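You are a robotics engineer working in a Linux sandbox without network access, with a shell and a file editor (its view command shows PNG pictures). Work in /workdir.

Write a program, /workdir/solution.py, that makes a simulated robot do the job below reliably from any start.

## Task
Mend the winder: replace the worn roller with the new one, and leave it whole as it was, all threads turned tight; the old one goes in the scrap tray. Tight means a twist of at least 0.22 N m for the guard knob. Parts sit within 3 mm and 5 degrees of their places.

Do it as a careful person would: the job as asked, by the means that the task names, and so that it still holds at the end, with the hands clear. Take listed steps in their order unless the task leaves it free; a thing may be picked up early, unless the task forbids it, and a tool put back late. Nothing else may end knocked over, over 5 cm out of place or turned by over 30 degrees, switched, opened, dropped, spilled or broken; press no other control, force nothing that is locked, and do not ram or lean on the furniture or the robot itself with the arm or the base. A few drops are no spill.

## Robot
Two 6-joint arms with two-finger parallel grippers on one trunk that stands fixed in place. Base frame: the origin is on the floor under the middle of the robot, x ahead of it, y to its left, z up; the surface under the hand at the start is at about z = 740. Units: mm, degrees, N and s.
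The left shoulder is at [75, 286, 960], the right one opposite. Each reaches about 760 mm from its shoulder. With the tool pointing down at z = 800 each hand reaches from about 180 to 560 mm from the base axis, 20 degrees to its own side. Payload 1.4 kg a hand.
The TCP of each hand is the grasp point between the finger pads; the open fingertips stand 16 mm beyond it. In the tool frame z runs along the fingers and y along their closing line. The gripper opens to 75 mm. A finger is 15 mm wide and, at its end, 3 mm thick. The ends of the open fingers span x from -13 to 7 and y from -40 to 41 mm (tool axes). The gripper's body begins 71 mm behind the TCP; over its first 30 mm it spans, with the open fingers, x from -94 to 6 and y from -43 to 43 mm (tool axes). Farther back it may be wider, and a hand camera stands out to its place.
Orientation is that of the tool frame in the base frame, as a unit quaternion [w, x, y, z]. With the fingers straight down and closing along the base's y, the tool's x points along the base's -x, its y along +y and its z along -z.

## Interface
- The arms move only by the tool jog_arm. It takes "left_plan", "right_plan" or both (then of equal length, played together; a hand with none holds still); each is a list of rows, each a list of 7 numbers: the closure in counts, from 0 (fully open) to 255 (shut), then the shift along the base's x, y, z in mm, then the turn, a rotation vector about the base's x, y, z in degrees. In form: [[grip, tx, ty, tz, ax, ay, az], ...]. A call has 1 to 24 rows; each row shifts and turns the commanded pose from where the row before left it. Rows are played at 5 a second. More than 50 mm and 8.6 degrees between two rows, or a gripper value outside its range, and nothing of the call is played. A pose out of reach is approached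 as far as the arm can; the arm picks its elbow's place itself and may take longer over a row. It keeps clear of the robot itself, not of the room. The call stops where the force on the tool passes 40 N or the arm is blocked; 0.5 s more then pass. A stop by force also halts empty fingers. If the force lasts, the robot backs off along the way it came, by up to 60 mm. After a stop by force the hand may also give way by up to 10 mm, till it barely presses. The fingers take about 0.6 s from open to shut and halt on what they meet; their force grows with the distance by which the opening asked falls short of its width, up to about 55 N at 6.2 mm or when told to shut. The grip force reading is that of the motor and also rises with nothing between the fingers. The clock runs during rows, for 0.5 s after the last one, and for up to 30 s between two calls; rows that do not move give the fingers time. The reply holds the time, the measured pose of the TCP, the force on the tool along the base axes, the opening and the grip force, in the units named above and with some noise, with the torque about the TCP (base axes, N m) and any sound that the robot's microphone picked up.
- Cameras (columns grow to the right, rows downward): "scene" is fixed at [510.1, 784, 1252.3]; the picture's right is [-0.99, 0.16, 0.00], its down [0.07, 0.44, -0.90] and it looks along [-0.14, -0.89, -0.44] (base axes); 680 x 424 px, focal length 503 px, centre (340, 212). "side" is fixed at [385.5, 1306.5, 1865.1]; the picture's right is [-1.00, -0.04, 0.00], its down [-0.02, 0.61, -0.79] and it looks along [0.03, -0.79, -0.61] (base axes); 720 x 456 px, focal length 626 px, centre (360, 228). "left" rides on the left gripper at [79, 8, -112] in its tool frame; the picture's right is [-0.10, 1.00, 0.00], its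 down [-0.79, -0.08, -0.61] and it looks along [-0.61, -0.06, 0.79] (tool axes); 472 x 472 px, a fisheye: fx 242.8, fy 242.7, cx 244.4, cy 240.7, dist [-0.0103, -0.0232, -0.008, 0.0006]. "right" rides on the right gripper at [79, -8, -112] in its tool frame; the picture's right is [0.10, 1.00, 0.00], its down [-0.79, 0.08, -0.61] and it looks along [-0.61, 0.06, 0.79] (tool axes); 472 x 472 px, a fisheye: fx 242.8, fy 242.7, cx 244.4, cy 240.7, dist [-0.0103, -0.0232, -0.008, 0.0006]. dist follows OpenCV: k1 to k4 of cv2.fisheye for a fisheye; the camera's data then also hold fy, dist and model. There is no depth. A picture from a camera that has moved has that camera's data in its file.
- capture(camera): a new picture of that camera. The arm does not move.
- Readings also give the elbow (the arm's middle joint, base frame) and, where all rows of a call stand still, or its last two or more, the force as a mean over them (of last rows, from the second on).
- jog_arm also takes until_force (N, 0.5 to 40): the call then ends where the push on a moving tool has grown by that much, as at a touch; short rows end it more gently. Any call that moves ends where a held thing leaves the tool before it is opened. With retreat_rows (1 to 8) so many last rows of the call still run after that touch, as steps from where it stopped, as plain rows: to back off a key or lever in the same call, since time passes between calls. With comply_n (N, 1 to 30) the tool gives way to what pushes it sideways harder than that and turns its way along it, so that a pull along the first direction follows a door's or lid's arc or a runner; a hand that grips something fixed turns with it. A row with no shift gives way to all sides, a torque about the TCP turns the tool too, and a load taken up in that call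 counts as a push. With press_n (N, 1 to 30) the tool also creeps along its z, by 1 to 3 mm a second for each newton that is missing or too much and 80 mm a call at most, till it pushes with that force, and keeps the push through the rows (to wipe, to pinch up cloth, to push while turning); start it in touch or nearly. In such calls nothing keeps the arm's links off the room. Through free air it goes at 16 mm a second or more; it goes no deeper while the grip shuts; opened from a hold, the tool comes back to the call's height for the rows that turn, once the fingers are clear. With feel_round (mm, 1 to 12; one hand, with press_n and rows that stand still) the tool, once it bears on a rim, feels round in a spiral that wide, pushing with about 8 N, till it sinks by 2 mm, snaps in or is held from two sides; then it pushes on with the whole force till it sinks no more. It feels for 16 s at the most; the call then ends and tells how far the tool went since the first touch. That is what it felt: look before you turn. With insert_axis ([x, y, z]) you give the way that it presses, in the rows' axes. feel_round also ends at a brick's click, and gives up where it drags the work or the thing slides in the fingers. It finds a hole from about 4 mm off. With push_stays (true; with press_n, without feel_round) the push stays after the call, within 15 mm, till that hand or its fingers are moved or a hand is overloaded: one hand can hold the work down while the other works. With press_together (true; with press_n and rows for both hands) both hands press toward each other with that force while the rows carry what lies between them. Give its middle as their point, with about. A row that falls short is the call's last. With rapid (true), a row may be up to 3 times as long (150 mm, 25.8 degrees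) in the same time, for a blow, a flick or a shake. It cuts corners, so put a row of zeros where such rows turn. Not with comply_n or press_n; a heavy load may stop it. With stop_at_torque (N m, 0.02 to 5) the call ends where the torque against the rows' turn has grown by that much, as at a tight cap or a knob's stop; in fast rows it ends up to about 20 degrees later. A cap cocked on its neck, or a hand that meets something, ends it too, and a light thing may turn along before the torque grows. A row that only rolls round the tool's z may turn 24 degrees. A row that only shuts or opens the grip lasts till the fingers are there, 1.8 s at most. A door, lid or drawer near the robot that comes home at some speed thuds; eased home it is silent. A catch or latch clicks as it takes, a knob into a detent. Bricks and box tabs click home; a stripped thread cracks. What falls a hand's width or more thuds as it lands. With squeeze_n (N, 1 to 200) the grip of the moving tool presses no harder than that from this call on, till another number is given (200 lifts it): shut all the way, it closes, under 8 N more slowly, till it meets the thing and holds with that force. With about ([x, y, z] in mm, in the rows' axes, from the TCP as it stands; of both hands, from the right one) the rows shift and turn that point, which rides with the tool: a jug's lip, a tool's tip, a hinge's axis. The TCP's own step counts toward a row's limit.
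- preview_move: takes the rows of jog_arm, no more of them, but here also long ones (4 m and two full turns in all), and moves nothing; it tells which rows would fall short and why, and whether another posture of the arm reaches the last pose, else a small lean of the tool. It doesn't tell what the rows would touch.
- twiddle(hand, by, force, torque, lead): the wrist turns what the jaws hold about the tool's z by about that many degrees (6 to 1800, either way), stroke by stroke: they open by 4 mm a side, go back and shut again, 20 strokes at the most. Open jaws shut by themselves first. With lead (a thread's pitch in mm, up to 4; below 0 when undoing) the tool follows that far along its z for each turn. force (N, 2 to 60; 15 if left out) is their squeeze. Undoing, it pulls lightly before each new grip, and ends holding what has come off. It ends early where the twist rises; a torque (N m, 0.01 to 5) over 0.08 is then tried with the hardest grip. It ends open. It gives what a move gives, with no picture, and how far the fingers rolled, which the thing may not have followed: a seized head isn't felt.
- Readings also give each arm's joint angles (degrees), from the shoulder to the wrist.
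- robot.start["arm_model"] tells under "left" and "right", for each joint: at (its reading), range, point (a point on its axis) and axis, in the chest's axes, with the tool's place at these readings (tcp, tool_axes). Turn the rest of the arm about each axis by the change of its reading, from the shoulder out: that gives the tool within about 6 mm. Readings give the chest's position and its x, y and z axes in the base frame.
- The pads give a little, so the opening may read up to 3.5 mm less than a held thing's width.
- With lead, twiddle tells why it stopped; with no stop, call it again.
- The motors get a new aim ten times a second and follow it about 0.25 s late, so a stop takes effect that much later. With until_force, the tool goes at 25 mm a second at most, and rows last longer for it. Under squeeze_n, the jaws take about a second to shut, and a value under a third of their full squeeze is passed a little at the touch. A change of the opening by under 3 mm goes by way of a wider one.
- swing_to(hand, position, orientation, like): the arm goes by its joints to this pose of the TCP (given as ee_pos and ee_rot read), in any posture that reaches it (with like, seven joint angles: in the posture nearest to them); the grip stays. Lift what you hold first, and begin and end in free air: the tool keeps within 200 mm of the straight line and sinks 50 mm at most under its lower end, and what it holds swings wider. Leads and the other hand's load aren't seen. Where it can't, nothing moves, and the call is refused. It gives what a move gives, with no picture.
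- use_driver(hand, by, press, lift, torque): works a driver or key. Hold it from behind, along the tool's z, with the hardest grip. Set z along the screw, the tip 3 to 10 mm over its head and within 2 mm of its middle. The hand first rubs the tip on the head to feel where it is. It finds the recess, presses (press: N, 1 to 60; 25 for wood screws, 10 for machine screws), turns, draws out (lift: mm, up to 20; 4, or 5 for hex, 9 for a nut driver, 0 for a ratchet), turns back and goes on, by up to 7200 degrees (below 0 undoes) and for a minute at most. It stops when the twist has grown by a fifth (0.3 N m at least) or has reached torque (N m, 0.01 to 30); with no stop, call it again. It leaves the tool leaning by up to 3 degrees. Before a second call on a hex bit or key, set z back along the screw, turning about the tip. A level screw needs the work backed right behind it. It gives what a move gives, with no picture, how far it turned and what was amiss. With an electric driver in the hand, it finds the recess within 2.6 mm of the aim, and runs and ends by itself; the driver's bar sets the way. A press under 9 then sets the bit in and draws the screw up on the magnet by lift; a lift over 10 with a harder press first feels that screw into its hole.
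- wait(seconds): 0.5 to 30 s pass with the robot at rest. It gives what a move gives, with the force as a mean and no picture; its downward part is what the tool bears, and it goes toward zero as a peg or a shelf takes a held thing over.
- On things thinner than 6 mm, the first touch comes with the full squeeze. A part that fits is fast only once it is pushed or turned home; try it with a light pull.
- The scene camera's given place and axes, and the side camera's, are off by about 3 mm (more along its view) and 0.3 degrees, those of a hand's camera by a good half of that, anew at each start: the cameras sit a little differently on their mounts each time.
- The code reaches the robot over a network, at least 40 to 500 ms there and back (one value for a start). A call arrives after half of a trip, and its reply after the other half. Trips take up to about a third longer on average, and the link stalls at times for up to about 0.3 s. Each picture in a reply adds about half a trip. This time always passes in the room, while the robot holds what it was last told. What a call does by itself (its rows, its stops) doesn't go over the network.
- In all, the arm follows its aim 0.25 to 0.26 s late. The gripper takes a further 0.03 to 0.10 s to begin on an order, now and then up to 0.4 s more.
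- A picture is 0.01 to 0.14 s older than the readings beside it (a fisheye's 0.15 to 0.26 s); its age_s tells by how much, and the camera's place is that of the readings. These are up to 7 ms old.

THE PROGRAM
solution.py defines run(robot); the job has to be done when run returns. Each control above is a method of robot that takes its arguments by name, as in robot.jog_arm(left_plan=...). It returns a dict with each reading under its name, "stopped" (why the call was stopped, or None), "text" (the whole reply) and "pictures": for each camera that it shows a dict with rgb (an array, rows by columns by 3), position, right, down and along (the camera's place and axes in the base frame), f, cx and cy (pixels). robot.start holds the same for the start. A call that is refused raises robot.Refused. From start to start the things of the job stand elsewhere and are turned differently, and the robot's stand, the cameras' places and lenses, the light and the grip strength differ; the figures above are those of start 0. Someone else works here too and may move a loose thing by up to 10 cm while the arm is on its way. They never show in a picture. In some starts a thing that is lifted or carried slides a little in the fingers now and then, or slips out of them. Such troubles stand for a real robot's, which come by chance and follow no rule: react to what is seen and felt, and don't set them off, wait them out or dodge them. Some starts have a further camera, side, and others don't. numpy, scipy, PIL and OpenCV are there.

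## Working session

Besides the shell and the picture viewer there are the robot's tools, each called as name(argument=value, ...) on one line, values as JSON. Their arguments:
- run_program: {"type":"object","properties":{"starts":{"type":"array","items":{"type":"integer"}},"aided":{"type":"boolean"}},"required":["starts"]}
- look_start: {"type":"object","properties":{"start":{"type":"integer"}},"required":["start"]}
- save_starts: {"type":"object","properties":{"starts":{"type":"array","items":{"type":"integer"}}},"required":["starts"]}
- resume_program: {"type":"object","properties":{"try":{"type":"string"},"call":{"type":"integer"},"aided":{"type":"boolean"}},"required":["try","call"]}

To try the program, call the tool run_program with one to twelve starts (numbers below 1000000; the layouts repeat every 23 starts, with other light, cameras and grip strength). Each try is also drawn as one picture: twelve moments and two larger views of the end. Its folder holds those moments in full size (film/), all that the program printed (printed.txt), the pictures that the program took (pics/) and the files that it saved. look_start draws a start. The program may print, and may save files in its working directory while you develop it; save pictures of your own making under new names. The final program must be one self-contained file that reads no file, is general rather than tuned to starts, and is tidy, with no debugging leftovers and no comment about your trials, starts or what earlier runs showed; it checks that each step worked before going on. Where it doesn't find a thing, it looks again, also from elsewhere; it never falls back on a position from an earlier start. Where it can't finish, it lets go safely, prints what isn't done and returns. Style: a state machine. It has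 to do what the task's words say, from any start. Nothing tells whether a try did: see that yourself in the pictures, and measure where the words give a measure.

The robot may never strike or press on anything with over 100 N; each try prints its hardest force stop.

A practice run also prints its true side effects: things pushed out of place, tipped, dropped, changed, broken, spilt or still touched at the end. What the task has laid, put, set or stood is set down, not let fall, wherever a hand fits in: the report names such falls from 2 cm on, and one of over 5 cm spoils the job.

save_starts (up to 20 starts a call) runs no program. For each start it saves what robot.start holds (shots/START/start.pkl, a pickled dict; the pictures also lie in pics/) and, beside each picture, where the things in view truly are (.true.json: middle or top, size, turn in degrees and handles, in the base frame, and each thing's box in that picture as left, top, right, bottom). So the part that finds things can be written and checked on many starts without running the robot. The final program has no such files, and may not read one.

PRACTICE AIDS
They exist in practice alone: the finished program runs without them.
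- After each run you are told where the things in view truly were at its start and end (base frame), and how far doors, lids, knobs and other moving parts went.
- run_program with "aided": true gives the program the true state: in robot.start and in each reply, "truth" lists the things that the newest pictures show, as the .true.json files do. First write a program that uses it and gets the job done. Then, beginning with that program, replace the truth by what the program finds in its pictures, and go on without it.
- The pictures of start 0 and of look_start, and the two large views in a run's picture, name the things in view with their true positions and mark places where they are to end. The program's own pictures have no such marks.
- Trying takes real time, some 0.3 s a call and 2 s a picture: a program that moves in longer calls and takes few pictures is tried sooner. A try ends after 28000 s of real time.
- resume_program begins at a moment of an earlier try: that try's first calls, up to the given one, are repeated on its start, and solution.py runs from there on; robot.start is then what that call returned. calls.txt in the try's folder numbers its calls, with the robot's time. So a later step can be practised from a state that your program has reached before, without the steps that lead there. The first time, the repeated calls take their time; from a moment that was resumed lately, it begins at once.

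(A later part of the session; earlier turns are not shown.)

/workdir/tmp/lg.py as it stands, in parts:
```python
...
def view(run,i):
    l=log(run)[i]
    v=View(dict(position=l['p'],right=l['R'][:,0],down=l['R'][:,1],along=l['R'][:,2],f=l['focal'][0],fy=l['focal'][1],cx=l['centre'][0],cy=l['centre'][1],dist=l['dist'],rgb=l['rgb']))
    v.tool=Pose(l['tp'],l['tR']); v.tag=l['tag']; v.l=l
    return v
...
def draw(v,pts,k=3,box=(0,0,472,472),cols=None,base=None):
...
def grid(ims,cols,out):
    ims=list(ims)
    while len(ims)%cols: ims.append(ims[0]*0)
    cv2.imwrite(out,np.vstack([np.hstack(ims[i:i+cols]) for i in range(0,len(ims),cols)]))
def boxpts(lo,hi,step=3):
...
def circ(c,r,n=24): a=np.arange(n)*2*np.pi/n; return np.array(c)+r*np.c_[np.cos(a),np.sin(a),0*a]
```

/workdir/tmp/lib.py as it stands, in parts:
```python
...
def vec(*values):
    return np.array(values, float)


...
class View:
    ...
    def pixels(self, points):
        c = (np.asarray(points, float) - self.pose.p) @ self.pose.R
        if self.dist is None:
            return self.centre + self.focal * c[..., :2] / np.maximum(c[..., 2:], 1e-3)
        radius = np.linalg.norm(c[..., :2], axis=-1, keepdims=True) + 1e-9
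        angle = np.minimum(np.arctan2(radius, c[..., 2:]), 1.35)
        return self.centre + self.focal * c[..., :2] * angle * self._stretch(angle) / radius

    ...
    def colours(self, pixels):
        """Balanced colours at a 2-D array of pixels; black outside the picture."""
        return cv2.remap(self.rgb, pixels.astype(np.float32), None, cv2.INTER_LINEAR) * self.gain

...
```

View /workdir/tmp/a.png

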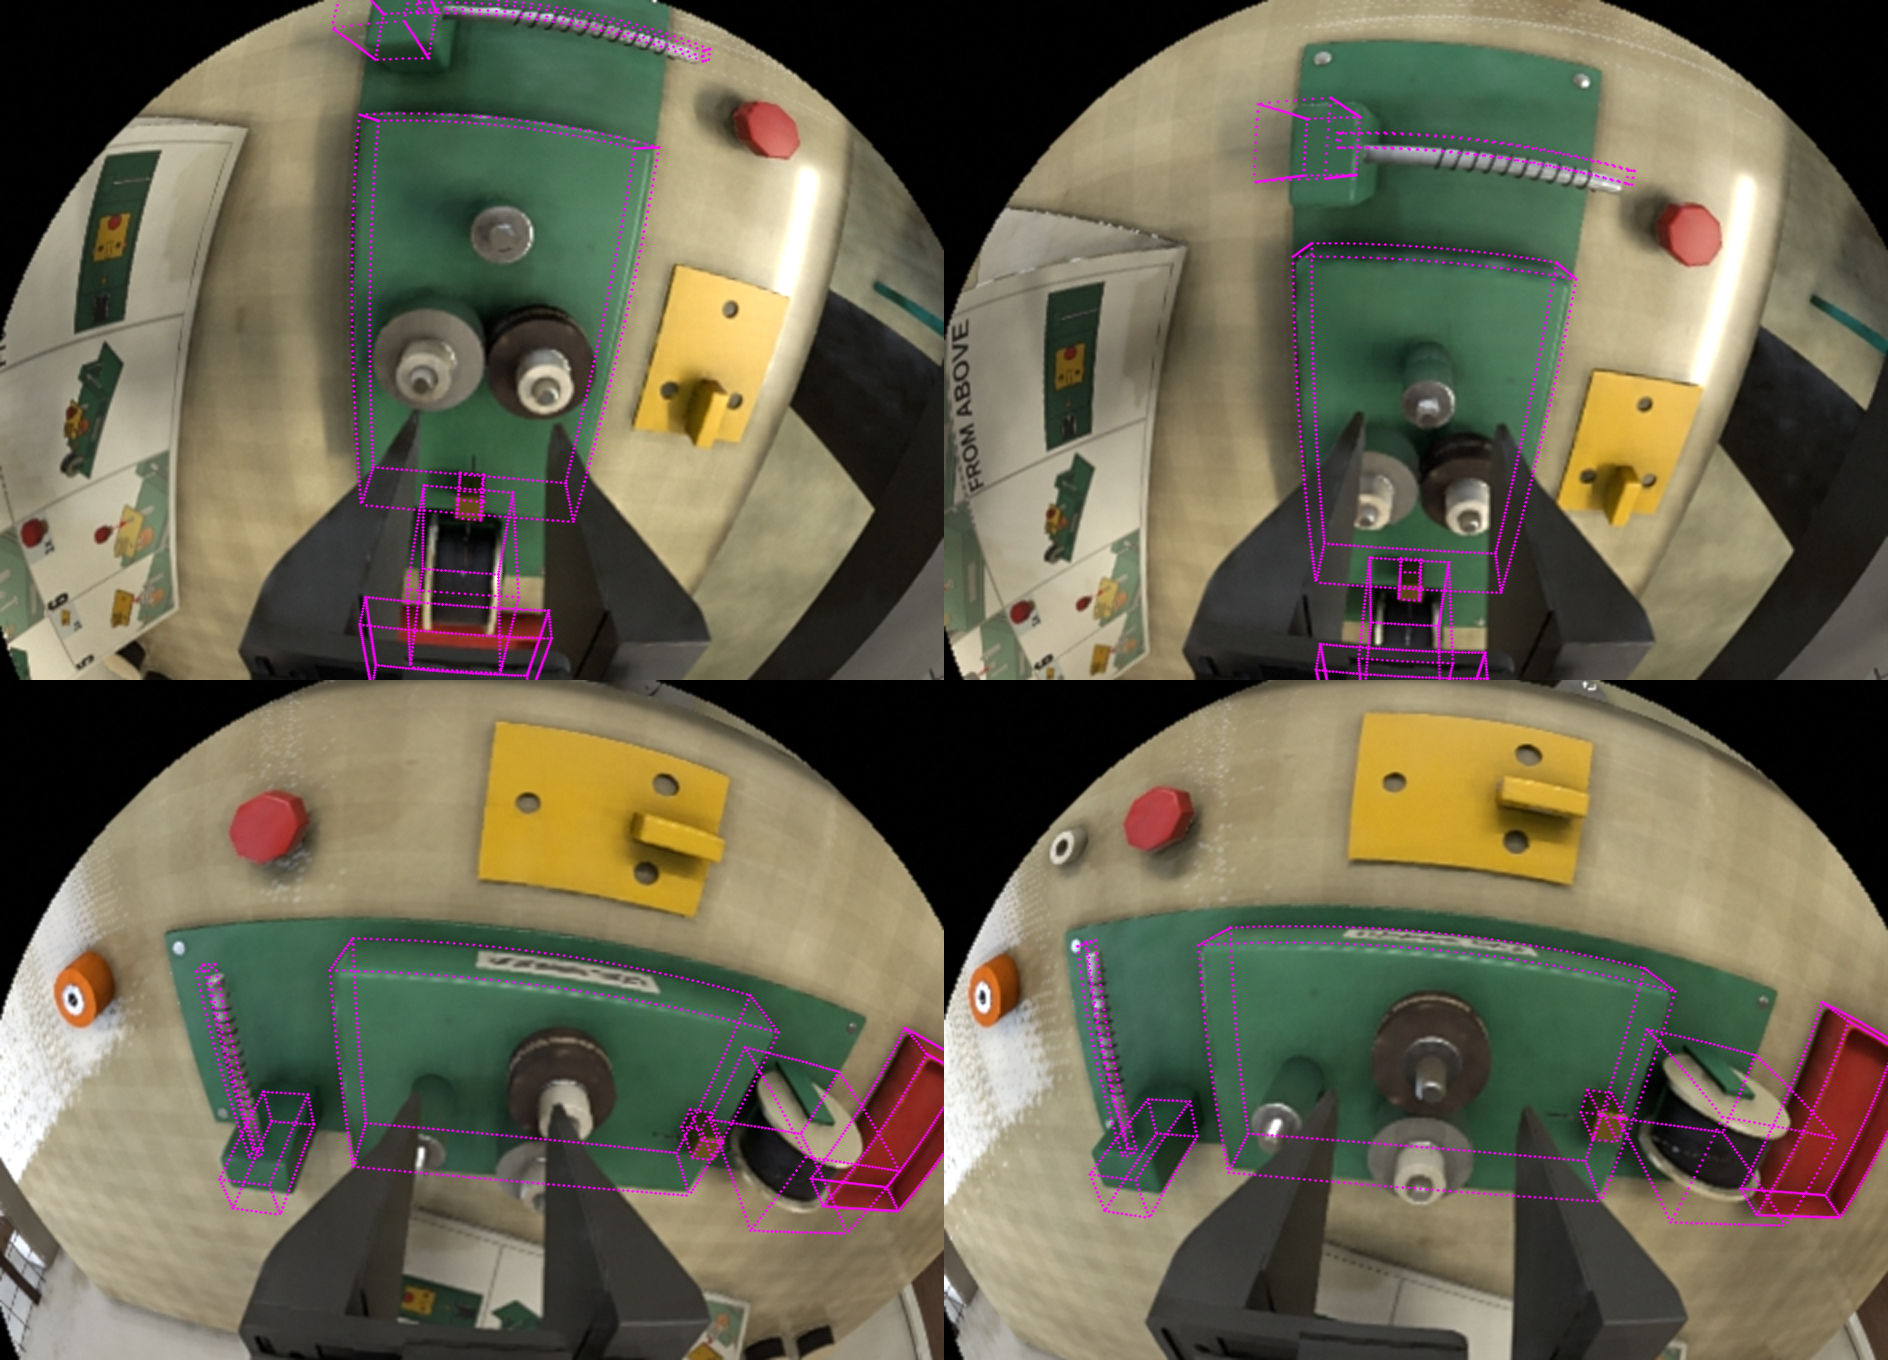

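```bash
cd /workdir/tmp && cat > r3.py <<'E'
from lg import *
def crop(i,P,c,r=45,k=5,run='011_start0'):
    v=view(run,i); u=np.clip(v.pixels(c).astype(int),r,472-r); return draw(v,P,k,(u[0]-r,u[1]-r,u[0]+r,u[1]+r))
K=vec(-123.5,-130,0)
kp=[circ(K+[0,0,26],17),circ(K+[0,0,14],17),circ(K,8)]
G=vec(-131,29.5,0)
g=[np.vstack([circ(np.array(c)+[0,0,85],5.5,12) for c in ((22.5,0,0),(-22.5,0,0),(0,-55,0))]),boxpts((-6,-8,85),(6,24,105))]
N=vec(-46,-284,0)
ims=[crop(i,kp,K+[0,0,15],30,7.5 and 6) for i in ()]
ims=[crop(i,kp,K+[0,0,15]) for i in (7,35,19,24)]
ims+=[crop(9,g,(0,0,85)),crop(13,g,(0,0,85)),crop(13,g,(0,-55,85)),crop(4,[circ(N+[0,0,24],22),circ(N,22),circ(N+[0,0,24],10.5)],N)]
ims+=[crop(i,[],c) for i,c in ((21,(-131,30,4)),(36,N),(32,(-24,0,100)),(44,(-22,0,110)))]
grid(ims,4,'a.png')
E
python3 r3.py
```

```text
(no output)
```

View /workdir/tmp/a.png

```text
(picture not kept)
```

```bash
cd /workdir && ls src tmp runs && cat > tmp/r4.py <<'E'
from lg import *
import glob,json
# colour statistics of parts in the saved start pictures
def px(v,p): return v.colours(v.pixels(np.array(p,float))[None]) [0]
for i,pts in ((44,[(-22,15,117),(-38,0,117),(-10,-10,117)]),(40,[(-38,0,67),(-22,15,67),(38,0,67)]),(28,[(-30,0,81),(-32.5,0,74),(-22,7.5,81)]),(32,[(-32,0,105),(-34,0,98),(-17,0,105)]),(35,[(-127,-201,26),(-129,-201,19),(-112,-201,26),(-150,-201,0)]),(38,[(-131,-202,14),(-133,-202,7),(-116,-202,14),(-150,-201,0)])):
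    v=view('011_start0',i); c=px(v,pts); print(i,v.tag,[ (np.round(x).tolist(),np.round(x/x.sum(),3).tolist()) for x in c.astype(float)])
E
cd tmp && python3 r4.py
```

```text
runs:
003_start0
004_start0
005_start0
005_start1
006_start0
006_start1
007_start0
007_start1
008_start0
009_start0
009_start6
009_start7
010_start0
011_start0
012_start0

src:
a_head.py
b_view.py
c_winder.py
d_arm.py

tmp:
a.png
a1.py
a2.py
b.png
cam.py
dev.py
e1.py
e2.py
e3.py
e4.py
e5.py
fit0.pkl
g1.py
g2.py
g3.py
g4.py
kin.py
lg.py
lib.py
mont.py
plot.py
r1.py
r2.py
r3.py
show.py
t1.py
t2.py
t3.py
truths.py
zoom.py
44 roller lifted [([48.0, 41.0, 35.0], [0.389, 0.331, 0.279]), ([61.0, 51.0, 42.0], [0.396, 0.329, 0.275]), ([44.0, 36.0, 30.0], [0.403, 0.326, 0.272])]
40 roller over [([64.0, 52.0, 44.0], [0.401, 0.325, 0.274]), ([57.0, 47.0, 40.0], [0.396, 0.327, 0.277]), ([146.0, 141.0, 128.0], [0.352, 0.34, 0.308])]
28 collar over [([196.0, 188.0, 170.0], [0.354, 0.338, 0.307]), ([179.0, 172.0, 150.0], [0.358, 0.343, 0.299]), ([184.0, 173.0, 150.0], [0.363, 0.341, 0.296])]
32 collar lifted [([179.0, 170.0, 150.0], [0.358, 0.341, 0.301]), ([225.0, 220.0, 200.0], [0.349, 0.341, 0.309]), ([134.0, 124.0, 105.0], [0.368, 0.342, 0.289])]
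35 collar over [([196.0, 193.0, 179.0], [0.345, 0.34, 0.316]), ([188.0, 185.0, 168.0], [0.348, 0.341, 0.311]), ([125.0, 118.0, 104.0], [0.36, 0.34, 0.3]), ([182.0, 174.0, 144.0], [0.364, 0.349, 0.288])]
38 collar left [([216.0, 204.0, 181.0], [0.359, 0.339, 0.302]), ([175.0, 172.0, 161.0], [0.345, 0.338, 0.317]), ([245.0, 240.0, 228.0], [0.343, 0.337, 0.32]), ([183.0, 174.0, 143.0], [0.366, 0.348, 0.286])]
```

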